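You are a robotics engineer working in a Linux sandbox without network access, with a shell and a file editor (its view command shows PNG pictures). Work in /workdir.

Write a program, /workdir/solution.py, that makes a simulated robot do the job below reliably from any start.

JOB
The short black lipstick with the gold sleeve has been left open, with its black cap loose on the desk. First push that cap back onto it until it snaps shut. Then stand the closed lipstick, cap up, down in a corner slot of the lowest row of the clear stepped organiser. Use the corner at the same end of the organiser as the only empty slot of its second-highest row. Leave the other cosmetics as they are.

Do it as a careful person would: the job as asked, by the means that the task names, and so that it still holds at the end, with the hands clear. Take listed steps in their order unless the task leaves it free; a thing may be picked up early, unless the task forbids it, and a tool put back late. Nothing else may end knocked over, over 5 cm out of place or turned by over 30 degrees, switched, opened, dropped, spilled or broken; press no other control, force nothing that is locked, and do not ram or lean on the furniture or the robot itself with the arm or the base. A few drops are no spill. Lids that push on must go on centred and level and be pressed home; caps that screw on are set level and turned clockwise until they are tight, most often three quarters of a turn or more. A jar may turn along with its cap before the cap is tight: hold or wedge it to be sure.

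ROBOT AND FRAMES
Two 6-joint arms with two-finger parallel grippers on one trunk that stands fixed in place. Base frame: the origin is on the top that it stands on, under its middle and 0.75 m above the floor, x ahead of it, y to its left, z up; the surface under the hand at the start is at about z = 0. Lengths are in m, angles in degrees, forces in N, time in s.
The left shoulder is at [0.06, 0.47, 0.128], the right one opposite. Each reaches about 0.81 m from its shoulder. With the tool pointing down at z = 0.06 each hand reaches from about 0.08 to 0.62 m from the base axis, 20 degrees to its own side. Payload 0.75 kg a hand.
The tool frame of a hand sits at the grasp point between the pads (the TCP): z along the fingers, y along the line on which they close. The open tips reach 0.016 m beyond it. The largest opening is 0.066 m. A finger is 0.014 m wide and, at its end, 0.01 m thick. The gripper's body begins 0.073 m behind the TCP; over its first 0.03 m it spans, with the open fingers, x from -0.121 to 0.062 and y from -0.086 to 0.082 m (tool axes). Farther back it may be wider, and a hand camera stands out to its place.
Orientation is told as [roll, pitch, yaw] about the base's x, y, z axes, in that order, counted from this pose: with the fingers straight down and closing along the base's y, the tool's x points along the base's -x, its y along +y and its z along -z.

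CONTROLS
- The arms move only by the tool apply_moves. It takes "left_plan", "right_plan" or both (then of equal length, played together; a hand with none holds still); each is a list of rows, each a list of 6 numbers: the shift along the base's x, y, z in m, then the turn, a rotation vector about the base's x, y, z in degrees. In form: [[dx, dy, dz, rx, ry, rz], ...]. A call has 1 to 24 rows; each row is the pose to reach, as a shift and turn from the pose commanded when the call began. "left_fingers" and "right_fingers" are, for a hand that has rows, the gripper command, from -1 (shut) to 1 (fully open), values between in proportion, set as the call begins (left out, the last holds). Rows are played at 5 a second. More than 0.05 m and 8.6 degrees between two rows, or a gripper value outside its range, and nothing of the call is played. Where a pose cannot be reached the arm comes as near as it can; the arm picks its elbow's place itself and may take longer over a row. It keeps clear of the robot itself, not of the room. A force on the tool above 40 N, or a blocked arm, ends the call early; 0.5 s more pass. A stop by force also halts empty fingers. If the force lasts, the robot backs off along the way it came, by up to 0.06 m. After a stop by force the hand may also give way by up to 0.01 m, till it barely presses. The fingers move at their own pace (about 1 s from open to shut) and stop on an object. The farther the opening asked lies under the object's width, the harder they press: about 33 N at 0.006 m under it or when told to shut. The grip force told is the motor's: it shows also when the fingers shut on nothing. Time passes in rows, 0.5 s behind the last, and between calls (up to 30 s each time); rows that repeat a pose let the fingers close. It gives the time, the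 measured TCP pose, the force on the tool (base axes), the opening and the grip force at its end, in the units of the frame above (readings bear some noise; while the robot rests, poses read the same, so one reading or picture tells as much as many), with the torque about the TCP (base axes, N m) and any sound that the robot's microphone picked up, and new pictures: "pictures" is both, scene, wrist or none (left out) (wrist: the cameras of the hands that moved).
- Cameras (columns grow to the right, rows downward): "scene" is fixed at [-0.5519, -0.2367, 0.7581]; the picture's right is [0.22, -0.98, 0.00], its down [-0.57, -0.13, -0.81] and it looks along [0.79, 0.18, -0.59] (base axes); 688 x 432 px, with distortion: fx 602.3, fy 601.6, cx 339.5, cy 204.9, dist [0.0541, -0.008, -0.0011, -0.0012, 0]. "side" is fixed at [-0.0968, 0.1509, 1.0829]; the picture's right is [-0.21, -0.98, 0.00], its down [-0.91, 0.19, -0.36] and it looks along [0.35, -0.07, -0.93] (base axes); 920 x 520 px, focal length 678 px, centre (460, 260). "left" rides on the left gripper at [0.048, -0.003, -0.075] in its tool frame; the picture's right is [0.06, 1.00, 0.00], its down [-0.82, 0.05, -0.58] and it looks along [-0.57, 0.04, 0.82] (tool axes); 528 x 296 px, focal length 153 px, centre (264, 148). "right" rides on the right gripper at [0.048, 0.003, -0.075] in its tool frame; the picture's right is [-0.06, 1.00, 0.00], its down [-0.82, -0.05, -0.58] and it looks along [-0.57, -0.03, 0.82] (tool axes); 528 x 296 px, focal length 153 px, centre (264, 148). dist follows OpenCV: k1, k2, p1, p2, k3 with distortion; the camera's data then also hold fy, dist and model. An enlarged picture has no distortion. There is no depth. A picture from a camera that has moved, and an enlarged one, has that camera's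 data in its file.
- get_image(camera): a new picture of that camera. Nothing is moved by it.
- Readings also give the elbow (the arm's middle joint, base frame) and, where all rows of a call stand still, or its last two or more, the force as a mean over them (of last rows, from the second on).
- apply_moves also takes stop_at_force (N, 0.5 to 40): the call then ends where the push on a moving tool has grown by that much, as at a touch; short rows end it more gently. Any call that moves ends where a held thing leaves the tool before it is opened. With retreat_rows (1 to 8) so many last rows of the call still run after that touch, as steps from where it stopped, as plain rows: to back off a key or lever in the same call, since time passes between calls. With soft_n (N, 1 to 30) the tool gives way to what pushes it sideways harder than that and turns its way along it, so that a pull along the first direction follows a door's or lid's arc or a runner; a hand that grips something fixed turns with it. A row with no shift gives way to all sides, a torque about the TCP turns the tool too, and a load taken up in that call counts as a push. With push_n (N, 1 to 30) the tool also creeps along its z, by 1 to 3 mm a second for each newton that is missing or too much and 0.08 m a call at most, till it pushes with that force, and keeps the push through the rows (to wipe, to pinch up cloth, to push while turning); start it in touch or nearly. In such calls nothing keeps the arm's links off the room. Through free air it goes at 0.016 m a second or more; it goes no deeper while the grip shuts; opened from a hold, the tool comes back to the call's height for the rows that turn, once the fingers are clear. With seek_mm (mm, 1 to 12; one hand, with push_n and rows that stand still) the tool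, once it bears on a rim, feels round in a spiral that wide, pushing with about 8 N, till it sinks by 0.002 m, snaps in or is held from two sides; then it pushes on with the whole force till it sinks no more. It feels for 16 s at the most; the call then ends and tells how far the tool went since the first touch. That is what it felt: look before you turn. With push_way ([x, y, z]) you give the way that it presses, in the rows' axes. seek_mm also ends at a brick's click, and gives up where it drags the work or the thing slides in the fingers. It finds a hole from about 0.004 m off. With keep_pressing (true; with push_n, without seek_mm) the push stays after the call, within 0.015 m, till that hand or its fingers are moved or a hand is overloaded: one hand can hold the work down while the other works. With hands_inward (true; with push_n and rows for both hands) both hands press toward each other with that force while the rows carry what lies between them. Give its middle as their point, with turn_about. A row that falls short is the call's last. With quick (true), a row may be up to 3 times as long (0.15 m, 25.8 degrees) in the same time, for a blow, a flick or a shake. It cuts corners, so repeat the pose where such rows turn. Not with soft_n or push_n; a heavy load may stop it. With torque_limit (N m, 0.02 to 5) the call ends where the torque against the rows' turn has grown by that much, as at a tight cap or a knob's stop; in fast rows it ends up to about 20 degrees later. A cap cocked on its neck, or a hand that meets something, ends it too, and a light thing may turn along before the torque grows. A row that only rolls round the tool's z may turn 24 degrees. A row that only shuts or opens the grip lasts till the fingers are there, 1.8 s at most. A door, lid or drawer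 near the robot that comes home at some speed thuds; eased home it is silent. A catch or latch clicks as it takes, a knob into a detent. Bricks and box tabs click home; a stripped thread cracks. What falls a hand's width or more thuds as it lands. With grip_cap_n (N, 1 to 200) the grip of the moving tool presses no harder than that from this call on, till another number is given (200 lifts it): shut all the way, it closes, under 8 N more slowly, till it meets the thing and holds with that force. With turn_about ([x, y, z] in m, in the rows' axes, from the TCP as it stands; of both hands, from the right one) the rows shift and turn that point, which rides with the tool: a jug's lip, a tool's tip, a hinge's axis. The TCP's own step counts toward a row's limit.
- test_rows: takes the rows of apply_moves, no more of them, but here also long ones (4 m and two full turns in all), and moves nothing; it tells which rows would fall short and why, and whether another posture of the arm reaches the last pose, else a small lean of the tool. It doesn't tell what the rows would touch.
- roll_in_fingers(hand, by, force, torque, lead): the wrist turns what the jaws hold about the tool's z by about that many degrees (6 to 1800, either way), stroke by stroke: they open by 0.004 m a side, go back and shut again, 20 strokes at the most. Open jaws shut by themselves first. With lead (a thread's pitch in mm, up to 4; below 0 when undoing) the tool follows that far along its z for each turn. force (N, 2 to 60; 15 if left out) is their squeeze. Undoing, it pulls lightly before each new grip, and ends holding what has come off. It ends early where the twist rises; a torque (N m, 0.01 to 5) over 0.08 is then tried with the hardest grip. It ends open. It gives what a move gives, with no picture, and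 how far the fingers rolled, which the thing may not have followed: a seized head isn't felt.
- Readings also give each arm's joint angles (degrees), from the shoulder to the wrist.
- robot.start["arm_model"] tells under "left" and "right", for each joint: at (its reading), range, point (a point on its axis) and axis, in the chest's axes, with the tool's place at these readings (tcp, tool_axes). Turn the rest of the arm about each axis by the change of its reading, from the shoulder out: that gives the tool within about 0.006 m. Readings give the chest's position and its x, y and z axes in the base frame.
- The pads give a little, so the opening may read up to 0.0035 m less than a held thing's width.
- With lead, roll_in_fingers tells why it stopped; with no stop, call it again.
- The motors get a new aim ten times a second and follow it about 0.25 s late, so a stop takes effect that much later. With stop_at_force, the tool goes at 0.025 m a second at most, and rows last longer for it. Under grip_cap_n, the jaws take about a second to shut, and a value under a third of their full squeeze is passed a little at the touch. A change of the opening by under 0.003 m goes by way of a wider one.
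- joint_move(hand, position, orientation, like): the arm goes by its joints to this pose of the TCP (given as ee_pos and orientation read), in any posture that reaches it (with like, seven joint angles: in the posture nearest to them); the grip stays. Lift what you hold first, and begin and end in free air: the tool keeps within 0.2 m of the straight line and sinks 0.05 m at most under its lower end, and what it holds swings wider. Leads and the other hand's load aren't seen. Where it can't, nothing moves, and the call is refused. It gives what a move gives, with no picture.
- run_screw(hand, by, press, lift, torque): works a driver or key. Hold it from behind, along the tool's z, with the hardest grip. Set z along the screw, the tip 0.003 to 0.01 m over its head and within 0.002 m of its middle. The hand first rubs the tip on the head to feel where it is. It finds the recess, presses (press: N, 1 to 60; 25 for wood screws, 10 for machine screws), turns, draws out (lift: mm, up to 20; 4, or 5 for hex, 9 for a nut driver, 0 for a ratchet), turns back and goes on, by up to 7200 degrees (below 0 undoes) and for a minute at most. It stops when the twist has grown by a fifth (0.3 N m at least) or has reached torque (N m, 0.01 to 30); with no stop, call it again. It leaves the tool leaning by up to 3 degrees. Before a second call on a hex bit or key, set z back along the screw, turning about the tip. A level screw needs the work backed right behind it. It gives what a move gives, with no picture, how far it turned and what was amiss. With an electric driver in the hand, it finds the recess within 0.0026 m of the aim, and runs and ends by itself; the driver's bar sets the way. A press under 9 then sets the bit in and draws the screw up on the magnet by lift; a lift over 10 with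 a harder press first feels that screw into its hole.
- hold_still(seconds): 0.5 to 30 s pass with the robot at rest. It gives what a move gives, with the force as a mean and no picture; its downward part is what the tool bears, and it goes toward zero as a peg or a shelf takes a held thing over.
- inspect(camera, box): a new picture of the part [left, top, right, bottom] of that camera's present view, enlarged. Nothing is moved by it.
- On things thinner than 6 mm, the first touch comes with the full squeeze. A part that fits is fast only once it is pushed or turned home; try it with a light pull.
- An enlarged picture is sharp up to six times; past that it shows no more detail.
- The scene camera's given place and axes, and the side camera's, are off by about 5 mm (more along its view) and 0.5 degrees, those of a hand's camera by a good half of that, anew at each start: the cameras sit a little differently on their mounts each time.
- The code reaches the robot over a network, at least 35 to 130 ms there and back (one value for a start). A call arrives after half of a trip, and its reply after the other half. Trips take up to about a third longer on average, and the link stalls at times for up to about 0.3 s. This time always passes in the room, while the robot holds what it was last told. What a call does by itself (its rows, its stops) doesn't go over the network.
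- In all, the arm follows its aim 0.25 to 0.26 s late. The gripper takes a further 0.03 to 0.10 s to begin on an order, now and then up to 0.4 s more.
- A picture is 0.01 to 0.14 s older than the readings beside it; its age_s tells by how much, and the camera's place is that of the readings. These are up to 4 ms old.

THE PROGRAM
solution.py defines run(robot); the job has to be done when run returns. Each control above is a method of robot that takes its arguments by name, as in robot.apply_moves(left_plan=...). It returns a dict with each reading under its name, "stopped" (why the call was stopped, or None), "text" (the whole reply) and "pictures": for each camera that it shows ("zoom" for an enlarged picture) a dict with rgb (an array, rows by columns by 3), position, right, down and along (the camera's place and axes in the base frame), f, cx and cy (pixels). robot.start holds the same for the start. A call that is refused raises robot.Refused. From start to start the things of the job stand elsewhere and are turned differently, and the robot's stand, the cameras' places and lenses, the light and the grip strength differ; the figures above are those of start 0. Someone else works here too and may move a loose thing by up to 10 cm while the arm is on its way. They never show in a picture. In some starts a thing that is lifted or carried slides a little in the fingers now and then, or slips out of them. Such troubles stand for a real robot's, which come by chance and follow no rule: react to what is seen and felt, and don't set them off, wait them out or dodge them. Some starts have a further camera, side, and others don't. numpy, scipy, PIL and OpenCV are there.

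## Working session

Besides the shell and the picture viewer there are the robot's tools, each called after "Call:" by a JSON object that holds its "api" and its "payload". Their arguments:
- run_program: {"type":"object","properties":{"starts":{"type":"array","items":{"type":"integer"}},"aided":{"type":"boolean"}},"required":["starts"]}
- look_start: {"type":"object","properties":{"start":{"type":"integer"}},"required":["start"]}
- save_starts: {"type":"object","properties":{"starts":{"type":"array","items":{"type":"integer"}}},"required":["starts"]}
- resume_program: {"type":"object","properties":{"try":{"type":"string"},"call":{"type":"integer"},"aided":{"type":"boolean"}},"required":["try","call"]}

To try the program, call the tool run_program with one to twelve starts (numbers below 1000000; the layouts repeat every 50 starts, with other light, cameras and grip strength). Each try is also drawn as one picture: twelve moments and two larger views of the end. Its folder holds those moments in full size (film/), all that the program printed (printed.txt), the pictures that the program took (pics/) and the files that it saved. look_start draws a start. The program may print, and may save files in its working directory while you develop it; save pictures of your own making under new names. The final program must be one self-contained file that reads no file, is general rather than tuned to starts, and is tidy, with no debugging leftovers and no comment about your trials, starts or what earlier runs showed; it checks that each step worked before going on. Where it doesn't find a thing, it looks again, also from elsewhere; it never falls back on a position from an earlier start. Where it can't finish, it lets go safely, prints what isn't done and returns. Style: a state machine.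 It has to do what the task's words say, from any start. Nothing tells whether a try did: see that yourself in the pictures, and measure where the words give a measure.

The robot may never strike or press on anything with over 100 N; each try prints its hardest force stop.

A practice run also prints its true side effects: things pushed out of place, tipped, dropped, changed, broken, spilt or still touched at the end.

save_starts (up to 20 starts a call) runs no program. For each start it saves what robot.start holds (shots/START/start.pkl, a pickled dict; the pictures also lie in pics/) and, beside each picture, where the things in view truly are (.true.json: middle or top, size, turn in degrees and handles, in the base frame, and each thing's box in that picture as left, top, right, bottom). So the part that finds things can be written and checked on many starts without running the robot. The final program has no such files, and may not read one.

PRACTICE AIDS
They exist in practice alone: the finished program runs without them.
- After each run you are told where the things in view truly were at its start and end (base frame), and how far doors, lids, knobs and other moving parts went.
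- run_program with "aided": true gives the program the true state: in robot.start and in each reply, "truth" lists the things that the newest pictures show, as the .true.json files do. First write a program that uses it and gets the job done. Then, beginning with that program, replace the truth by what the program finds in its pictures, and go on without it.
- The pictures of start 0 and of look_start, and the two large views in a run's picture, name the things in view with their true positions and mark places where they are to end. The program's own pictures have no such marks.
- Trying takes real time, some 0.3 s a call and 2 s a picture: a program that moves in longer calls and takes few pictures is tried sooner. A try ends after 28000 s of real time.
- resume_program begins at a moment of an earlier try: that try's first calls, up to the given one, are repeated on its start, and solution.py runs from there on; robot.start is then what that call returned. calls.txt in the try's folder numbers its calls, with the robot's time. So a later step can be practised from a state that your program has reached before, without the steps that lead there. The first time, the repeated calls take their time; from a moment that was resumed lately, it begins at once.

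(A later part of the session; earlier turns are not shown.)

Call:
{"api": "run_program", "payload": {"starts": [223,224,225,226,227,228,229,230,231,232,233,234]}}

```text
start 223: the program ran to its end; ended at 224 s after 243 calls; force stops 0; side effects: none; picture: runs/037_start223/film.png
truly, at the start (base frame, m): black lipstick middle [0.062, -0.328, 0.014], turned -97.0 degrees; front row sixth slot top [0.3, -0.23, 0.003], turned -89.0 degrees; beige square lip gloss wand middle [0.377, -0.1, 0.103], turned -90.0 degrees; square dusty pink lip gloss wand middle [0.351, -0.101, 0.079], turned -90.0 degrees; plum lip gloss wand middle [0.377, -0.122, 0.103], turned -90.0 degrees; square mauve-pink lip gloss wand middle [0.351, -0.127, 0.078], turned -90.0 degrees; dark teal lip gloss wand middle [0.377, -0.147, 0.103], turned -90.0 degrees; beige square lip gloss middle [0.377, -0.1, 0.074], turned -90.0 degrees; square dusty pink lip gloss middle [0.351, -0.101, 0.054], turned -90.0 degrees; black-capped rosewood lip gloss wand middle [0.351, -0.155, 0.078], turned -90.0 degrees; plum lip gloss middle [0.377, -0.122, 0.075], turned -90.0 degrees; blush pink lip gloss middle [0.313, 0.0, 0.009], turned -86.0 degrees; square mauve-pink lip gloss middle [0.351, -0.127, 0.054], turned -90.0 degrees; pink rosette lip gloss wand middle [0.377, -0.174, 0.102], turned -90.0 degrees; blush pink lip gloss wand middle [0.332, 0.002, 0.009], turned -86.0 degrees; slim nude lip gloss middle [0.314, -0.074, 0.007], turned -83.0 degrees
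truly, at the end (base frame, m): black lipstick middle [0.301, -0.228, 0.017], turned -7.0 degrees; front row sixth slot top [0.3, -0.23, 0.003], turned -89.0 degrees; brick-red lip gloss wand middle [0.378, -0.23, 0.095], turned -90.0 degrees; plastic sticker wallet middle [0.303, 0.424, 0.014], turned -72.0 degrees; small wire sunglasses middle [0.478, -0.431, 0.065], turned -90.0 degrees; yellow lip gloss wand middle [0.299, -0.332, 0.011], turned -102.0 degrees; black sunglasses middle [0.498, -0.481, 0.094], turned -98.0 degrees; purple exercise book middle [0.28, 0.392, 0.01], turned -85.0 degrees; canister lid middle [0.444, 0.568, 0.108], turned -30.0 degrees; yellow lip gloss middle [0.278, -0.328, 0.011], turned -102.0 degrees; green mouse mat middle [0.362, -0.464, 0.001], turned -93.0 degrees; colourful sticker magazine middle [0.301, 0.365, 0.006], turned -87.0 degrees; pale pink flowered lip gloss wand middle [0.304, -0.31, 0.009], turned -101.0 degrees; lower puzzle magazine middle [0.293, 0.369, 0.002], turned -87.0 degrees; pale pink flowered lip gloss middle [0.285, -0.306, 0.009], turned -101.0 degrees; pink pearl lip gloss wand middle [0.352, -0.205, 0.077], turned -90.0 degrees
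truly, parts that move: lamp head turns from -15 (shut) to 50 (open) degrees: -0.1 at the start, -0.1 to -0.1 on the way, -0.1 at the end; black lipstick sleeve turns from 0 (shut) to 300 (open) degrees: -0 at the start, -0 to 1.5 on the way, 1.5 at the end; black lipstick bullet slides from 0 (shut) to 14 (open) mm: -0 at the start, -0 to 0.1 on the way, 0.1 at the end
Done: the lipstick is capped and stands in the corner slot.

start 224: the program ran to its end; ended at 114 s after 97 calls; force stops 0; side effects: none; picture: runs/037_start224/film.png
truly, at the start (base frame, m): black lipstick middle [0.088, -0.313, 0.014], turned 71.0 degrees; front row sixth slot top [0.35, -0.23, 0.003], turned -89.0 degrees; canister lid middle [0.494, 0.568, 0.108], turned -30.0 degrees; lamp head middle [0.55, 0.57, 0.153], turned to -0.1 degrees (shut -15.0, open 50.0); white charger cord middle [0.498, 0.516, 0.039]; plastic sticker wallet middle [0.353, 0.424, 0.014], turned -72.0 degrees; red and white canister middle [0.494, 0.568, 0.056], turned -30.0 degrees; white charger plug middle [0.573, 0.444, 0.087], turned -131.0 degrees; purple exercise book middle [0.33, 0.392, 0.01], turned -85.0 degrees; colourful sticker magazine middle [0.351, 0.365, 0.006], turned -87.0 degrees; lower puzzle magazine middle [0.343, 0.369, 0.002], turned -87.0 degrees; lamp neck middle [0.575, 0.589, 0.101], turned to -0.0 degrees (shut -25.0, open 40.0); clear jar lid middle [0.584, 0.447, 0.055], turned -90.0 degrees; yellow lamb figure middle [0.526, 0.374, 0.026], turned -55.0 degrees; brick-red lip gloss wand middle [0.428, -0.23, 0.095], turned -90.0 degrees; clear green box lid middle [0.592, 0.384, 0.073], turned to -0.0 degrees (shut 0.0, open 115.0)
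truly, at the end (base frame, m): black lipstick middle [0.351, -0.228, 0.017], turned 72.0 degrees; front row sixth slot top [0.35, -0.23, 0.003], turned -89.0 degrees; canister lid middle [0.494, 0.568, 0.108], turned -30.0 degrees; lamp head middle [0.55, 0.57, 0.153], turned to -0.1 degrees (shut -15.0, open 50.0); white charger cord middle [0.498, 0.516, 0.039]; plastic sticker wallet middle [0.353, 0.424, 0.014], turned -72.0 degrees; red and white canister middle [0.494, 0.568, 0.056], turned -30.0 degrees; white charger plug middle [0.573, 0.444, 0.087], turned -131.0 degrees; purple exercise book middle [0.33, 0.392, 0.01], turned -85.0 degrees; colourful sticker magazine middle [0.351, 0.365, 0.006], turned -87.0 degrees; lower puzzle magazine middle [0.343, 0.369, 0.002], turned -87.0 degrees; lamp neck middle [0.575, 0.589, 0.101], turned to -0.0 degrees (shut -25.0, open 40.0); clear jar lid middle [0.584, 0.447, 0.055], turned -90.0 degrees; yellow lamb figure middle [0.526, 0.374, 0.026], turned -55.0 degrees; clear green box lid middle [0.592, 0.384, 0.073], turned to -0.0 degrees (shut 0.0, open 115.0); yellow lip gloss middle [0.328, -0.328, 0.011], turned -102.0 degrees
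truly, parts that move: lamp head turns from -15 (shut) to 50 (open) degrees: -0.1 at the start, -0.1 to -0.1 on the way, -0.1 at the end; lamp neck turns from -25 (shut) to 40 (open) degrees: -0 at the start, -0 to -0 on the way, -0 at the end; clear green box lid turns from 0 (shut) to 115 (open) degrees: -0 at the start, -0 to -0 on the way, -0 at the end; black lipstick sleeve turns from 0 (shut) to 300 (open) degrees: -0 at the start, -0 to 1.1 on the way, 0.7 at the end; black lipstick bullet slides from 0 (shut) to 14 (open) mm: -0 at the start, -0 to -0 on the way, 0 at the end
Done: the lipstick is capped and stands in the corner slot.

start 225: the program ran to its end; ended at 112 s after 84 calls; force stops 0; side effects: none; picture: runs/037_start225/film.png
truly, at the start (base frame, m): black lipstick middle [0.063, -0.17, 0.014], turned -28.0 degrees; front row sixth slot top [0.35, -0.18, 0.003], turned -89.0 degrees; canister lid middle [0.494, 0.618, 0.108], turned -30.0 degrees; plastic sticker wallet middle [0.353, 0.474, 0.014], turned -72.0 degrees; purple exercise book middle [0.33, 0.442, 0.01], turned -85.0 degrees; yellow lip gloss middle [0.328, -0.278, 0.011], turned -102.0 degrees; colourful sticker magazine middle [0.351, 0.415, 0.006], turned -87.0 degrees; lamp head middle [0.55, 0.62, 0.153], turned to -0.1 degrees (shut -15.0, open 50.0); white charger cord middle [0.498, 0.566, 0.039]; yellow lip gloss wand middle [0.349, -0.282, 0.011], turned -102.0 degrees; lower puzzle magazine middle [0.343, 0.419, 0.002], turned -87.0 degrees; white charger plug middle [0.573, 0.494, 0.087], turned -131.0 degrees; pale pink flowered lip gloss middle [0.335, -0.256, 0.009], turned -101.0 degrees; brick-red lip gloss wand middle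 [0.428, -0.18, 0.095], turned -90.0 degrees; yellow lamb figure middle [0.526, 0.424, 0.026], turned -55.0 degrees; pale pink flowered lip gloss wand middle [0.354, -0.26, 0.009], turned -101.0 degrees
truly, at the end (base frame, m): black lipstick middle [0.351, -0.178, 0.017], turned -50.0 degrees; front row sixth slot top [0.351, -0.18, 0.003], turned -89.0 degrees; canister lid middle [0.494, 0.618, 0.108], turned -30.0 degrees; plastic sticker wallet middle [0.353, 0.474, 0.014], turned -72.0 degrees; purple exercise book middle [0.33, 0.442, 0.01], turned -85.0 degrees; colourful sticker magazine middle [0.351, 0.415, 0.006], turned -87.0 degrees; lamp head middle [0.55, 0.62, 0.153], turned to -0.1 degrees (shut -15.0, open 50.0); white charger cord middle [0.498, 0.566, 0.039]; lower puzzle magazine middle [0.343, 0.419, 0.002], turned -87.0 degrees; white charger plug middle [0.573, 0.494, 0.087], turned -131.0 degrees; yellow lamb figure middle [0.526, 0.424, 0.026], turned -55.0 degrees; red and white canister middle [0.494, 0.618, 0.056], turned -30.0 degrees; mint pen cap middle [0.566, 0.321, 0.13], turned -59.0 degrees; clear green box lid middle [0.592, 0.434, 0.073], turned to -0.0 degrees (shut 0.0, open 115.0); clear jar lid middle [0.584, 0.497, 0.055], turned -90.0 degrees; cream jar lid middle [0.298, -0.573, 0.05], turned -115.0 degrees
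truly, parts that move: lamp head turns from -15 (shut) to 50 (open) degrees: -0.1 at the start, -0.1 to -0.1 on the way, -0.1 at the end; black lipstick sleeve turns from 0 (shut) to 300 (open) degrees: -0 at the start, -0 to -0 on the way, -0 at the end; black lipstick bullet slides from 0 (shut) to 14 (open) mm: -0 at the start, -0 to -0 on the way, -0 at the end; clear green box lid turns from 0 (shut) to 115 (open) degrees: -0 at the start, -0 to -0 on the way, -0 at the end
Done: the lipstick is capped and stands in the corner slot.

start 226: the program ran to its end; ended at 122 s after 85 calls; force stops 0; side effects: none; picture: runs/037_start226/film.png
truly, at the start (base frame, m): black lipstick middle [0.147, -0.259, 0.014], turned 163.0 degrees; front row sixth slot top [0.35, -0.18, 0.003], turned -89.0 degrees; square dusty pink lip gloss wand middle [0.401, -0.051, 0.079], turned -90.0 degrees; beige square lip gloss wand middle [0.427, -0.05, 0.103], turned -90.0 degrees; square mauve-pink lip gloss wand middle [0.401, -0.077, 0.078], turned -90.0 degrees; plum lip gloss wand middle [0.427, -0.072, 0.103], turned -90.0 degrees; black-capped rosewood lip gloss wand middle [0.401, -0.105, 0.078], turned -90.0 degrees; dark teal lip gloss wand middle [0.427, -0.097, 0.103], turned -90.0 degrees; square dusty pink lip gloss middle [0.401, -0.051, 0.054], turned -90.0 degrees; lilac lip gloss wand middle [0.268, -0.033, 0.009], turned -6.0 degrees; coral lip gloss wand middle [0.299, -0.044, 0.007], turned 4.0 degrees; beige square lip gloss middle [0.427, -0.05, 0.074], turned -90.0 degrees; black-capped terracotta lip gloss wand middle [0.402, -0.131, 0.078], turned -90.0 degrees; red and white lipstick middle [0.237, -0.031, 0.01], turned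 174.0 degrees; square mauve-pink lip gloss middle [0.401, -0.077, 0.054], turned -90.0 degrees; lilac lip gloss middle [0.266, -0.055, 0.008], turned -6.0 degrees
truly, at the end (base frame, m): black lipstick middle [0.351, -0.178, 0.017], turned 162.0 degrees; front row sixth slot top [0.35, -0.18, 0.003], turned -89.0 degrees; cream jar lid middle [0.298, -0.573, 0.05], turned -115.0 degrees; purple exercise book middle [0.33, 0.442, 0.01], turned -85.0 degrees; plastic sticker wallet middle [0.353, 0.474, 0.014], turned -72.0 degrees; sweet tub lid middle [0.451, -0.58, 0.109], turned -128.0 degrees; colourful sticker magazine middle [0.351, 0.415, 0.006], turned -87.0 degrees; lower puzzle magazine middle [0.343, 0.419, 0.002], turned -87.0 degrees; powder compact catch middle [0.378, -0.497, 0.01], slid to -0.0 (shut 0.0, open 0.002); powder compact lid middle [0.4, -0.516, 0.025], turned to 0.1 degrees (shut 0.0, open 100.0); green mouse mat middle [0.412, -0.414, 0.001], turned -93.0 degrees; white cream jar middle [0.298, -0.573, 0.027], turned -115.0 degrees; yellow lip gloss middle [0.328, -0.278, 0.011], turned -102.0 degrees; yellow lip gloss wand middle [0.349, -0.282, 0.011], turned -102.0 degrees; black sunglasses middle [0.548, -0.431, 0.094], turned -98.0 degrees; small wire sunglasses middle [0.528, -0.381, 0.065], turned -90.0 degrees
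truly, parts that move: powder compact catch slides from 0 (shut) to 2 (open) mm: -0 at the start, -0 to -0 on the way, -0 at the end; powder compact lid turns from 0 (shut) to 100 (open) degrees: 0.1 at the start, 0.1 to 0.1 on the way, 0.1 at the end; black lipstick sleeve turns from 0 (shut) to 300 (open) degrees: -0 at the start, -0 to 0.5 on the way, -0 at the end; black lipstick bullet slides from 0 (shut) to 14 (open) mm: -0 at the start, -0 to -0 on the way, -0 at the end
Done: the lipstick is capped and stands in the corner slot.

start 227: the program ran to its end; ended at 111 s after 81 calls; force stops 0; side effects: none; picture: runs/037_start227/film.png
truly, at the start (base frame, m): black lipstick middle [0.096, -0.28, 0.014], turned 100.0 degrees; front row sixth slot top [0.35, -0.23, 0.003], turned -89.0 degrees; canister lid middle [0.494, 0.568, 0.108], turned -30.0 degrees; lamp head middle [0.55, 0.57, 0.153], turned to -0.1 degrees (shut -15.0, open 50.0); white charger cord middle [0.498, 0.516, 0.039]; plastic sticker wallet middle [0.353, 0.424, 0.014], turned -72.0 degrees; red and white canister middle [0.494, 0.568, 0.056], turned -30.0 degrees; purple exercise book middle [0.33, 0.392, 0.01], turned -85.0 degrees; white charger plug middle [0.573, 0.444, 0.087], turned -131.0 degrees; colourful sticker magazine middle [0.351, 0.365, 0.006], turned -87.0 degrees; lower puzzle magazine middle [0.343, 0.369, 0.002], turned -87.0 degrees; lamp neck middle [0.575, 0.589, 0.101], turned to -0.0 degrees (shut -25.0, open 40.0); clear jar lid middle [0.584, 0.447, 0.055], turned -90.0 degrees; yellow lamb figure middle [0.526, 0.374, 0.026], turned -55.0 degrees; clear green box lid middle [0.592, 0.384, 0.073], turned to -0.0 degrees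 (shut 0.0, open 115.0); burger desk lamp middle [0.567, 0.54, 0.021], turned -90.0 degrees
truly, at the end (base frame, m): black lipstick middle [0.35, -0.229, 0.017], turned 96.0 degrees; front row sixth slot top [0.352, -0.23, 0.003], turned -89.0 degrees; canister lid middle [0.494, 0.568, 0.108], turned -30.0 degrees; lamp head middle [0.55, 0.57, 0.153], turned to -0.1 degrees (shut -15.0, open 50.0); white charger cord middle [0.498, 0.516, 0.039]; plastic sticker wallet middle [0.353, 0.424, 0.014], turned -72.0 degrees; red and white canister middle [0.494, 0.568, 0.056], turned -30.0 degrees; purple exercise book middle [0.33, 0.392, 0.01], turned -85.0 degrees; white charger plug middle [0.573, 0.444, 0.087], turned -131.0 degrees; colourful sticker magazine middle [0.351, 0.365, 0.006], turned -87.0 degrees; lower puzzle magazine middle [0.343, 0.369, 0.002], turned -87.0 degrees; lamp neck middle [0.575, 0.589, 0.101], turned to -0.0 degrees (shut -25.0, open 40.0); clear jar lid middle [0.584, 0.447, 0.055], turned -90.0 degrees; yellow lamb figure middle [0.526, 0.374, 0.026], turned -55.0 degrees; clear green box lid middle [0.592, 0.384, 0.073], turned to -0.0 degrees (shut 0.0, open 115.0); yellow lip gloss middle [0.328, -0.328, 0.011], turned -102.0 degrees
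truly, parts that move: lamp head turns from -15 (shut) to 50 (open) degrees: -0.1 at the start, -0.1 to -0.1 on the way, -0.1 at the end; lamp neck turns from -25 (shut) to 40 (open) degrees: -0 at the start, -0 to -0 on the way, -0 at the end; clear green box lid turns from 0 (shut) to 115 (open) degrees: -0 at the start, -0 to -0 on the way, -0 at the end; black lipstick sleeve turns from 0 (shut) to 300 (open) degrees: -0 at the start, -0 to 1.3 on the way, 1.3 at the end; black lipstick bullet slides from 0 (shut) to 14 (open) mm: -0 at the start, -0 to 0.1 on the way, 0.1 at the end
Done: the lipstick is capped and stands in the corner slot.

start 228: the program ran to its end; ended at 118 s after 81 calls; force stops 0; side effects: none; picture: runs/037_start228/film.png
truly, at the start (base frame, m): black lipstick middle [0.041, -0.171, 0.014], turned 180.0 degrees; front row sixth slot top [0.35, -0.18, 0.003], turned -89.0 degrees; square dusty pink lip gloss wand middle [0.401, -0.051, 0.079], turned -90.0 degrees; beige square lip gloss wand middle [0.427, -0.05, 0.103], turned -90.0 degrees; square mauve-pink lip gloss wand middle [0.401, -0.077, 0.078], turned -90.0 degrees; plum lip gloss wand middle [0.427, -0.072, 0.103], turned -90.0 degrees; black-capped rosewood lip gloss wand middle [0.401, -0.105, 0.078], turned -90.0 degrees; dark teal lip gloss wand middle [0.427, -0.097, 0.103], turned -90.0 degrees; lilac lip gloss wand middle [0.268, -0.033, 0.009], turned -6.0 degrees; coral lip gloss wand middle [0.299, -0.044, 0.007], turned 4.0 degrees; square dusty pink lip gloss middle [0.401, -0.051, 0.054], turned -90.0 degrees; black-capped terracotta lip gloss wand middle [0.402, -0.131, 0.078], turned -90.0 degrees; red and white lipstick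 middle [0.237, -0.031, 0.01], turned 174.0 degrees; lilac lip gloss middle [0.266, -0.055, 0.008], turned -6.0 degrees; beige square lip gloss middle [0.427, -0.05, 0.074], turned -90.0 degrees; pink rosette lip gloss wand middle [0.427, -0.124, 0.102], turned -90.0 degrees
truly, at the end (base frame, m): black lipstick middle [0.35, -0.179, 0.017], turned 153.0 degrees; front row sixth slot top [0.35, -0.18, 0.003], turned -89.0 degrees; cream jar lid middle [0.298, -0.573, 0.05], turned -115.0 degrees; purple exercise book middle [0.33, 0.442, 0.01], turned -85.0 degrees; plastic sticker wallet middle [0.353, 0.474, 0.014], turned -72.0 degrees; powder compact catch middle [0.378, -0.497, 0.01], slid to -0.0 (shut 0.0, open 0.002); powder compact lid middle [0.4, -0.516, 0.025], turned to 0.1 degrees (shut 0.0, open 100.0); colourful sticker magazine middle [0.351, 0.415, 0.006], turned -87.0 degrees; lower puzzle magazine middle [0.343, 0.419, 0.002], turned -87.0 degrees; white cream jar middle [0.298, -0.573, 0.027], turned -115.0 degrees; green mouse mat middle [0.412, -0.414, 0.001], turned -93.0 degrees; pink piglet powder compact middle [0.4, -0.516, 0.008], turned -132.0 degrees; yellow lip gloss middle [0.328, -0.278, 0.011], turned -102.0 degrees; yellow lip gloss wand middle [0.349, -0.282, 0.011], turned -102.0 degrees; black sunglasses middle [0.548, -0.431, 0.094], turned -98.0 degrees; small wire sunglasses middle [0.528, -0.381, 0.065], turned -90.0 degrees
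truly, parts that move: powder compact lid turns from 0 (shut) to 100 (open) degrees: 0.1 at the start, 0.1 to 0.1 on the way, 0.1 at the end; powder compact catch slides from 0 (shut) to 2 (open) mm: -0 at the start, -0 to -0 on the way, -0 at the end; black lipstick sleeve turns from 0 (shut) to 300 (open) degrees: -0 at the start, -0 to 1.6 on the way, 1.6 at the end; black lipstick bullet slides from 0 (shut) to 14 (open) mm: -0 at the start, -0 to 0.1 on the way, 0.1 at the end
Done: the lipstick is capped and stands in the corner slot.

start 229: the program ran to its end; ended at 123 s after 82 calls; force stops 0; side effects: none; picture: runs/037_start229/film.png
truly, at the start (base frame, m): black lipstick middle [0.114, -0.13, 0.014], turned 154.0 degrees; front row sixth slot top [0.35, -0.18, 0.003], turned -89.0 degrees; square dusty pink lip gloss wand middle [0.401, -0.051, 0.079], turned -90.0 degrees; beige square lip gloss wand middle [0.427, -0.05, 0.103], turned -90.0 degrees; square mauve-pink lip gloss wand middle [0.401, -0.076, 0.078], turned -90.0 degrees; plum lip gloss wand middle [0.427, -0.072, 0.103], turned -90.0 degrees; black-capped rosewood lip gloss wand middle [0.401, -0.105, 0.078], turned -90.0 degrees; dark teal lip gloss wand middle [0.427, -0.097, 0.103], turned -90.0 degrees; lilac lip gloss wand middle [0.268, -0.033, 0.009], turned -6.0 degrees; coral lip gloss wand middle [0.299, -0.044, 0.007], turned 4.0 degrees; square dusty pink lip gloss middle [0.401, -0.051, 0.054], turned -90.0 degrees; red and white lipstick middle [0.237, -0.031, 0.01], turned 174.0 degrees; lilac lip gloss middle [0.266, -0.055, 0.008], turned -6.0 degrees; beige square lip gloss middle [0.427, -0.05, 0.074], turned -90.0 degrees; black-capped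 terracotta lip gloss wand middle [0.402, -0.131, 0.078], turned -90.0 degrees; pink rosette lip gloss wand middle [0.427, -0.124, 0.102], turned -90.0 degrees
truly, at the end (base frame, m): black lipstick middle [0.352, -0.18, 0.017], turned 148.0 degrees; front row sixth slot top [0.351, -0.18, 0.003], turned -89.0 degrees; cream jar lid middle [0.298, -0.573, 0.05], turned -115.0 degrees; purple exercise book middle [0.33, 0.442, 0.01], turned -85.0 degrees; plastic sticker wallet middle [0.353, 0.475, 0.014], turned -72.0 degrees; colourful sticker magazine middle [0.351, 0.415, 0.006], turned -87.0 degrees; lower puzzle magazine middle [0.343, 0.419, 0.002], turned -87.0 degrees; powder compact catch middle [0.378, -0.496, 0.01], slid to -0.0 (shut 0.0, open 0.002); powder compact lid middle [0.4, -0.516, 0.025], turned to 0.1 degrees (shut 0.0, open 100.0); green mouse mat middle [0.412, -0.413, 0.001], turned -93.0 degrees; yellow lip gloss middle [0.328, -0.278, 0.011], turned -102.0 degrees; white cream jar middle [0.298, -0.573, 0.027], turned -115.0 degrees; yellow lip gloss wand middle [0.349, -0.282, 0.011], turned -102.0 degrees; pink piglet powder compact middle [0.4, -0.516, 0.008], turned -132.0 degrees; black sunglasses middle [0.548, -0.431, 0.094], turned -98.0 degrees; pale pink flowered lip gloss middle [0.335, -0.256, 0.009], turned -101.0 degrees
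truly, parts that move: powder compact catch slides from 0 (shut) to 2 (open) mm: -0 at the start, -0 to -0 on the way, -0 at the end; powder compact lid turns from 0 (shut) to 100 (open) degrees: 0.1 at the start, 0.1 to 0.1 on the way, 0.1 at the end; black lipstick sleeve turns from 0 (shut) to 300 (open) degrees: -0 at the start, -0 to -0 on the way, -0 at the end; black lipstick bullet slides from 0 (shut) to 14 (open) mm: -0 at the start, -0 to -0 on the way, -0 at the end
Done: the lipstick is capped and stands in the corner slot.

start 230: the program ran to its end; ended at 108 s after 80 calls; force stops 0; side effects: none; picture: runs/037_start230/film.png
truly, at the start (base frame, m): black lipstick middle [0.0, -0.21, 0.014], turned 57.0 degrees; front row sixth slot top [0.3, -0.23, 0.003], turned -89.0 degrees; canister lid middle [0.444, 0.568, 0.108], turned -30.0 degrees; lamp head middle [0.5, 0.57, 0.153], turned to -0.1 degrees (shut -15.0, open 50.0); white charger cord middle [0.448, 0.516, 0.039]; white charger plug middle [0.523, 0.444, 0.087], turned -131.0 degrees; red and white canister middle [0.444, 0.568, 0.056], turned -30.0 degrees; lamp button middle [0.499, 0.528, 0.041], slid to -0.0 (shut 0.0, open 0.002); clear jar lid middle [0.534, 0.447, 0.055], turned -90.0 degrees; lamp neck middle [0.525, 0.589, 0.101], turned to -0.0 degrees (shut -25.0, open 40.0); clear green box lid middle [0.542, 0.384, 0.073], turned to -0.0 degrees (shut 0.0, open 115.0); plastic sticker wallet middle [0.303, 0.424, 0.014], turned -72.0 degrees; yellow lamb figure middle [0.476, 0.374, 0.026], turned -55.0 degrees; clear plastic jar middle [0.534, 0.447, 0.029], turned -90.0 degrees; burger desk lamp middle [0.517, 0.54, 0.021], turned -90.0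 degrees; purple exercise book middle [0.28, 0.392, 0.01], turned -85.0 degrees
truly, at the end (base frame, m): black lipstick middle [0.301, -0.227, 0.017], turned 23.0 degrees; front row sixth slot top [0.301, -0.23, 0.003], turned -89.0 degrees; canister lid middle [0.444, 0.568, 0.108], turned -30.0 degrees; lamp head middle [0.5, 0.57, 0.153], turned to -0.1 degrees (shut -15.0, open 50.0); white charger cord middle [0.448, 0.516, 0.039]; white charger plug middle [0.523, 0.444, 0.087], turned -131.0 degrees; red and white canister middle [0.444, 0.568, 0.056], turned -30.0 degrees; lamp button middle [0.499, 0.528, 0.041], slid to -0.0 (shut 0.0, open 0.002); clear jar lid middle [0.534, 0.447, 0.055], turned -90.0 degrees; lamp neck middle [0.525, 0.589, 0.101], turned to -0.0 degrees (shut -25.0, open 40.0); clear green box lid middle [0.542, 0.384, 0.073], turned to -0.0 degrees (shut 0.0, open 115.0); plastic sticker wallet middle [0.303, 0.424, 0.014], turned -72.0 degrees; yellow lamb figure middle [0.476, 0.374, 0.026], turned -55.0 degrees; clear plastic jar middle [0.534, 0.447, 0.029], turned -90.0 degrees; burger desk lamp middle [0.517, 0.54, 0.021], turned -90.0 degrees; purple exercise book middle [0.28, 0.392, 0.01], turned -85.0 degrees
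truly, parts that move: lamp head turns from -15 (shut) to 50 (open) degrees: -0.1 at the start, -0.1 to -0.1 on the way, -0.1 at the end; lamp button slides from 0 (shut) to 2 (open) mm: -0 at the start, -0 to -0 on the way, -0 at the end; lamp neck turns from -25 (shut) to 40 (open) degrees: -0 at the start, -0 to -0 on the way, -0 at the end; clear green box lid turns from 0 (shut) to 115 (open) degrees: -0 at the start, -0 to -0 on the way, -0 at the end; black lipstick sleeve turns from 0 (shut) to 300 (open) degrees: -0 at the start, -0 to 0.5 on the way, 0.1 at the end; black lipstick bullet slides from 0 (shut) to 14 (open) mm: -0 at the start, -0 to -0 on the way, 0 at the end
Done: the lipstick is capped and stands in the corner slot.

start 231: the program ran to its end; ended at 114 s after 81 calls; force stops 0; side effects: none; picture: runs/037_start231/film.png
truly, at the start (base frame, m): black lipstick middle [0.006, -0.217, 0.014], turned -100.0 degrees; front row sixth slot top [0.3, -0.23, 0.003], turned -89.0 degrees; canister lid middle [0.444, 0.568, 0.108], turned -30.0 degrees; lamp head middle [0.5, 0.57, 0.153], turned to -0.1 degrees (shut -15.0, open 50.0); white charger cord middle [0.448, 0.516, 0.039]; white charger plug middle [0.523, 0.444, 0.087], turned -131.0 degrees; red and white canister middle [0.444, 0.568, 0.056], turned -30.0 degrees; lamp button middle [0.499, 0.528, 0.041], slid to -0.0 (shut 0.0, open 0.002); clear jar lid middle [0.534, 0.447, 0.055], turned -90.0 degrees; lamp neck middle [0.525, 0.589, 0.101], turned to -0.0 degrees (shut -25.0, open 40.0); clear green box lid middle [0.542, 0.384, 0.073], turned to -0.0 degrees (shut 0.0, open 115.0); plastic sticker wallet middle [0.303, 0.424, 0.014], turned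 -72.0 degrees; yellow lamb figure middle [0.476, 0.374, 0.026], turned -55.0 degrees; clear plastic jar middle [0.534, 0.447, 0.029], turned -90.0 degrees; burger desk lamp middle [0.517, 0.54, 0.021], turned -90.0 degrees; purple exercise book middle [0.28, 0.392, 0.01], turned -85.0 degrees
truly, at the end (base frame, m): black lipstick middle [0.301, -0.228, 0.017], turned -132.0 degrees; front row sixth slot top [0.3, -0.23, 0.003], turned -89.0 degrees; canister lid middle [0.444, 0.568, 0.108], turned -30.0 degrees; lamp head middle [0.5, 0.57, 0.153], turned to -0.1 degrees (shut -15.0, open 50.0); white charger cord middle [0.448, 0.516, 0.039]; white charger plug middle [0.523, 0.444, 0.087], turned -131.0 degrees; red and white canister middle [0.444, 0.568, 0.056], turned -30.0 degrees; lamp button middle [0.499, 0.528, 0.041], slid to -0.0 (shut 0.0, open 0.002); clear jar lid middle [0.534, 0.447, 0.055], turned -90.0 degrees; lamp neck middle [0.525, 0.589, 0.101], turned to -0.0 degrees (shut -25.0, open 40.0); clear green box lid middle [0.542, 0.384, 0.073], turned to -0.0 degrees (shut 0.0, open 115.0); plastic sticker wallet middle [0.303, 0.424, 0.014], turned -72.0 degrees; yellow lamb figure middle [0.476, 0.374, 0.026], turned -55.0 degrees; clear plastic jar middle [0.534, 0.447, 0.029], turned -90.0 degrees; burger desk lamp middle [0.517, 0.54, 0.021], turned -90.0 degrees; purple exercise book middle [0.28, 0.392, 0.01], turned -85.0 degrees
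truly, parts that move: lamp head turns from -15 (shut) to 50 (open) degrees: -0.1 at the start, -0.1 to -0.1 on the way, -0.1 at the end; lamp button slides from 0 (shut) to 2 (open) mm: -0 at the start, -0 to -0 on the way, -0 at the end; lamp neck turns from -25 (shut) to 40 (open) degrees: -0 at the start, -0 to -0 on the way, -0 at the end; clear green box lid turns from 0 (shut) to 115 (open) degrees: -0 at the start, -0 to -0 on the way, -0 at the end; black lipstick sleeve turns from 0 (shut) to 300 (open) degrees: -0 at the start, -0 to 1.1 on the way, 1.1 at the end; black lipstick bullet slides from 0 (shut) to 14 (open) mm: -0 at the start, -0 to -0 on the way, 0 at the end
Done: the lipstick is capped and stands in the corner slot.

start 232: the program ran to its end; ended at 118 s after 79 calls; force stops 0; side effects: none; picture: runs/037_start232/film.png
truly, at the start (base frame, m): black lipstick middle [0.034, -0.18, 0.014], turned 44.0 degrees; front row sixth slot top [0.35, -0.18, 0.003], turned -89.0 degrees; square dusty pink lip gloss wand middle [0.401, -0.051, 0.079], turned -90.0 degrees; beige square lip gloss wand middle [0.427, -0.05, 0.103], turned -90.0 degrees; square mauve-pink lip gloss wand middle [0.401, -0.077, 0.078], turned -90.0 degrees; plum lip gloss wand middle [0.427, -0.072, 0.103], turned -90.0 degrees; black-capped rosewood lip gloss wand middle [0.401, -0.105, 0.078], turned -90.0 degrees; dark teal lip gloss wand middle [0.427, -0.097, 0.103], turned -90.0 degrees; square dusty pink lip gloss middle [0.401, -0.051, 0.054], turned -90.0 degrees; lilac lip gloss wand middle [0.268, -0.033, 0.009], turned -6.0 degrees; coral lip gloss wand middle [0.299, -0.044, 0.007], turned 4.0 degrees; black-capped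 terracotta lip gloss wand middle [0.402, -0.131, 0.078], turned -90.0 degrees; pink rosette lip gloss wand middle [0.427, -0.124, 0.102], turned -90.0 degrees; beige square lip gloss middle [0.427, -0.05, 0.074], turned -90.0 degrees; lilac lip gloss middle [0.266, -0.055, 0.008], turned -6.0 degrees; red and white lipstick middle [0.237, -0.031, 0.01], turned 174.0 degrees
truly, at the end (base frame, m): black lipstick middle [0.351, -0.179, 0.017], turned 25.0 degrees; front row sixth slot top [0.35, -0.18, 0.003], turned -89.0 degrees; cream jar lid middle [0.298, -0.573, 0.05], turned -115.0 degrees; purple exercise book middle [0.33, 0.442, 0.01], turned -85.0 degrees; sweet tub lid middle [0.451, -0.58, 0.109], turned -128.0 degrees; plastic sticker wallet middle [0.353, 0.474, 0.014], turned -72.0 degrees; powder compact catch middle [0.378, -0.497, 0.01], slid to -0.0 (shut 0.0, open 0.002); colourful sticker magazine middle [0.351, 0.415, 0.006], turned -87.0 degrees; powder compact lid middle [0.4, -0.516, 0.025], turned to 0.1 degrees (shut 0.0, open 100.0); lower puzzle magazine middle [0.343, 0.419, 0.002], turned -87.0 degrees; green mouse mat middle [0.412, -0.414, 0.001], turned -93.0 degrees; white cream jar middle [0.298, -0.573, 0.027], turned -115.0 degrees; pink piglet powder compact middle [0.4, -0.516, 0.008], turned -132.0 degrees; yellow lip gloss middle [0.328, -0.278, 0.011], turned -102.0 degrees; yellow lip gloss wand middle [0.349, -0.282, 0.011], turned -102.0 degrees; black sunglasses middle [0.548, -0.431, 0.094], turned -98.0 degrees
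truly, parts that move: black lipstick sleeve turns from 0 (shut) to 300 (open) degrees: -0 at the start, -0 to 1.8 on the way, 1.8 at the end; black lipstick bullet slides from 0 (shut) to 14 (open) mm: -0 at the start, -0 to 0.1 on the way, 0.1 at the end; powder compact catch slides from 0 (shut) to 2 (open) mm: -0 at the start, -0 to -0 on the way, -0 at the end; powder compact lid turns from 0 (shut) to 100 (open) degrees: 0.1 at the start, 0.1 to 0.1 on the way, 0.1 at the end
Done: the lipstick is capped and stands in the corner slot.

start 233: the program ran to its end; ended at 112 s after 78 calls; force stops 0; side effects: none; picture: runs/037_start233/film.png
truly, at the start (base frame, m): black lipstick middle [0.058, -0.227, 0.014], turned -119.0 degrees; front row sixth slot top [0.35, -0.18, 0.003], turned -89.0 degrees; canister lid middle [0.494, 0.618, 0.108], turned -30.0 degrees; lamp head middle [0.55, 0.62, 0.153], turned to -0.1 degrees (shut -15.0, open 50.0); cream jar lid middle [0.298, -0.573, 0.05], turned -115.0 degrees; plastic sticker wallet middle [0.353, 0.475, 0.014], turned -72.0 degrees; white charger plug middle [0.572, 0.494, 0.087], turned -131.0 degrees; sweet tub lid middle [0.451, -0.58, 0.109], turned -128.0 degrees; mint pen cap middle [0.566, 0.321, 0.13], turned -59.0 degrees; purple exercise book middle [0.33, 0.442, 0.01], turned -85.0 degrees; white charger cord middle [0.498, 0.567, 0.039]; colourful sticker magazine middle [0.351, 0.415, 0.006], turned -87.0 degrees; lower puzzle magazine middle [0.343, 0.419, 0.002], turned -87.0 degrees; short black pen cap middle [0.581, 0.325, 0.123], turned -58.0 degrees; powder compact lid middle [0.4, -0.516, 0.025], turned to 0.1 degrees (shut 0.0, open 100.0); green-capped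 pen cap middle [0.552, 0.292, 0.123], turned -59.0 degrees
truly, at the end (base frame, m): black lipstick middle [0.353, -0.178, 0.017], turned -141.0 degrees; front row sixth slot top [0.352, -0.179, 0.003], turned -89.0 degrees; canister lid middle [0.494, 0.618, 0.108], turned -30.0 degrees; lamp head middle [0.55, 0.62, 0.153], turned to -0.1 degrees (shut -15.0, open 50.0); cream jar lid middle [0.298, -0.573, 0.05], turned -115.0 degrees; plastic sticker wallet middle [0.353, 0.475, 0.014], turned -72.0 degrees; white charger plug middle [0.572, 0.494, 0.087], turned -131.0 degrees; mint pen cap middle [0.566, 0.321, 0.13], turned -59.0 degrees; purple exercise book middle [0.33, 0.442, 0.01], turned -85.0 degrees; white charger cord middle [0.498, 0.567, 0.039]; sweet tub lid middle [0.451, -0.58, 0.109], turned -128.0 degrees; colourful sticker magazine middle [0.351, 0.415, 0.006], turned -87.0 degrees; powder compact catch middle [0.378, -0.496, 0.01], slid to -0.0 (shut 0.0, open 0.002); powder compact lid middle [0.4, -0.516, 0.025], turned to 0.1 degrees (shut 0.0, open 100.0); lower puzzle magazine middle [0.343, 0.419, 0.002], turned -87.0 degrees; short black pen cap middle [0.581, 0.325, 0.123], turned -58.0 degrees
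truly, parts that move: lamp head turns from -15 (shut) to 50 (open) degrees: -0.1 at the start, -0.1 to -0.1 on the way, -0.1 at the end; powder compact lid turns from 0 (shut) to 100 (open) degrees: 0.1 at the start, 0.1 to 0.1 on the way, 0.1 at the end; black lipstick sleeve turns from 0 (shut) to 300 (open) degrees: -0 at the start, -0 to 5.7 on the way, 5.7 at the end; black lipstick bullet slides from 0 (shut) to 14 (open) mm: -0 at the start, -0 to 0.2 on the way, 0.2 at the end; powder compact catch slides from 0 (shut) to 2 (open) mm: -0 at the start, -0 to -0 on the way, -0 at the end
Done: the lipstick is capped and stands in the corner slot.

start 234: the program ran to its end; ended at 112 s after 84 calls; force stops 0; side effects: none; picture: runs/037_start234/film.png
truly, at the start (base frame, m): black lipstick middle [0.133, -0.146, 0.014], turned 104.0 degrees; front row sixth slot top [0.35, -0.18, 0.003], turned -89.0 degrees; plastic sticker wallet middle [0.353, 0.474, 0.014], turned -72.0 degrees; canister lid middle [0.494, 0.618, 0.108], turned -30.0 degrees; purple exercise book middle [0.33, 0.442, 0.01], turned -85.0 degrees; colourful sticker magazine middle [0.351, 0.415, 0.006], turned -87.0 degrees; lower puzzle magazine middle [0.343, 0.419, 0.002], turned -87.0 degrees; white charger cord middle [0.498, 0.566, 0.039]; white charger plug middle [0.573, 0.494, 0.087], turned -131.0 degrees; lamp head middle [0.55, 0.62, 0.153], turned to -0.1 degrees (shut -15.0, open 50.0); yellow lamb figure middle [0.526, 0.424, 0.026], turned -55.0 degrees; mint pen cap middle [0.566, 0.321, 0.13], turned -59.0 degrees; red and white canister middle [0.494, 0.618, 0.056], turned -30.0 degrees; clear green box lid middle [0.592, 0.434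, 0.073], turned to -0.0 degrees (shut 0.0, open 115.0); clear jar lid middle [0.584, 0.497, 0.055], turned -90.0 degrees; round hamster figure middle [0.546, 0.354, 0.048], turned -62.0 degrees
truly, at the end (base frame, m): black lipstick middle [0.352, -0.179, 0.017], turned 94.0 degrees; front row sixth slot top [0.351, -0.18, 0.003], turned -89.0 degrees; plastic sticker wallet middle [0.353, 0.474, 0.014], turned -72.0 degrees; canister lid middle [0.494, 0.618, 0.108], turned -30.0 degrees; purple exercise book middle [0.33, 0.442, 0.01], turned -85.0 degrees; colourful sticker magazine middle [0.351, 0.415, 0.006], turned -87.0 degrees; lower puzzle magazine middle [0.343, 0.419, 0.002], turned -87.0 degrees; white charger cord middle [0.498, 0.566, 0.039]; white charger plug middle [0.573, 0.494, 0.087], turned -131.0 degrees; lamp head middle [0.55, 0.62, 0.153], turned to -0.1 degrees (shut -15.0, open 50.0); yellow lamb figure middle [0.526, 0.424, 0.026], turned -55.0 degrees; mint pen cap middle [0.566, 0.321, 0.13], turned -59.0 degrees; red and white canister middle [0.494, 0.618, 0.056], turned -30.0 degrees; clear green box lid middle [0.592, 0.434, 0.073], turned to -0.0 degrees (shut 0.0, open 115.0); clear jar lid middle [0.584, 0.497, 0.055], turned -90.0 degrees; round hamster figure middle [0.546, 0.354, 0.048], turned -62.0 degrees
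truly, parts that move: lamp head turns from -15 (shut) to 50 (open) degrees: -0.1 at the start, -0.1 to -0.1 on the way, -0.1 at the end; clear green box lid turns from 0 (shut) to 115 (open) degrees: -0 at the start, -0 to -0 on the way, -0 at the end; black lipstick sleeve turns from 0 (shut) to 300 (open) degrees: -0 at the start, -0 to 0.7 on the way, 0.7 at the end; black lipstick bullet slides from 0 (shut) to 14 (open) mm: -0 at the start, -0 to -0 on the way, 0 at the end
Done: the lipstick is capped and stands in the corner slot.
```

```bash
cd /workdir && cat runs/037_start223/printed.txt | tail -20; echo; wc -l runs/037_start223/calls.txt; cut -c1-110 runs/037_start223/calls.txt | awk '{print $2,$3,$4,$5}' | head -5; cut -c1-150 runs/037_start223/calls.txt | head -260 | grep -v test_rows | head -150
```

```text
Done: the lipstick is capped and stands in the corner slot.

243 runs/037_start223/calls.txt
5.7 s apply_moves 
7.5 s apply_moves 
8.4 s joint_move 
8.5 s get_image 
17.7 s apply_moves 
1 5.7 s apply_moves
2 7.5 s apply_moves
3 8.4 s joint_move
4 8.5 s get_image
5 17.7 s apply_moves
6 17.8 s inspect
7 19.0 s get_image
8 20.8 s inspect
22 24.0 s get_image
23 24.9 s inspect
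139 63.7 s apply_moves
140 69.1 s apply_moves
141 73.6 s apply_moves
142 73.7 s inspect
144 76.6 s apply_moves
145 76.7 s inspect
146 79.5 s apply_moves
147 79.6 s inspect
148 81.9 s apply_moves
149 84.4 s apply_moves
150 85.2 s joint_move
151 85.3 s inspect
152 86.4 s get_image
154 89.1 s apply_moves
155 95.1 s apply_moves
156 100.5 s apply_moves
157 106.0 s apply_moves
158 107.5 s apply_moves
159 109.5 s apply_moves
160 109.6 s inspect
161 112.0 s apply_moves
162 115.0 s apply_moves
163 117.5 s apply_moves
164 121.8 s apply_moves
165 122.6 s joint_move
166 122.7 s get_image
167 125.0 s inspect
169 125.3 s get_image
170 126.4 s inspect
172 129.5 s apply_moves
173 129.6 s inspect
175 132.7 s apply_moves
176 132.8 s inspect
177 134.9 s apply_moves
178 135.0 s inspect
179 137.3 s apply_moves
180 141.6 s apply_moves
181 142.4 s joint_move
182 142.6 s inspect
183 142.7 s get_image
184 144.8 s inspect
186 147.7 s apply_moves
187 147.8 s inspect
188 148.0 s inspect
189 150.6 s apply_moves
190 150.7 s inspect
191 153.4 s apply_moves
192 153.5 s inspect
193 155.9 s apply_moves
194 156.0 s inspect
195 157.9 s apply_moves
196 158.0 s inspect
197 159.6 s apply_moves
198 159.7 s inspect
199 161.8 s apply_moves
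200 161.9 s inspect
201 163.5 s apply_moves
202 163.6 s inspect
203 165.7 s apply_moves
204 165.8 s inspect
205 167.8 s apply_moves
206 167.9 s inspect
207 170.1 s apply_moves
208 170.2 s inspect
209 172.5 s apply_moves
210 172.6 s inspect
211 175.4 s apply_moves
212 178.0 s apply_moves
213 181.2 s apply_moves
214 182.0 s joint_move
215 182.1 s inspect
216 185.2 s apply_moves
217 189.6 s apply_moves
218 189.7 s inspect
219 189.8 s inspect
220 192.6 s apply_moves
221 192.7 s inspect
222 193.4 s inspect
223 197.1 s apply_moves
224 197.2 s inspect
225 197.4 s inspect
226 199.8 s apply_moves
227 199.9 s inspect
228 200.1 s inspect
229 202.0 s apply_moves
230 202.1 s inspect
231 202.2 s inspect
232 204.8 s apply_moves
233 204.9 s inspect
234 207.4 s apply_moves
235 207.5 s inspect
236 209.3 s apply_moves
237 209.5 s inspect
238 212.1 s apply_moves
239 215.2 s apply_moves
240 216.0 s joint_move
241 216.1 s inspect
242 219.7 s apply_moves
243 224.3 s apply_moves
```

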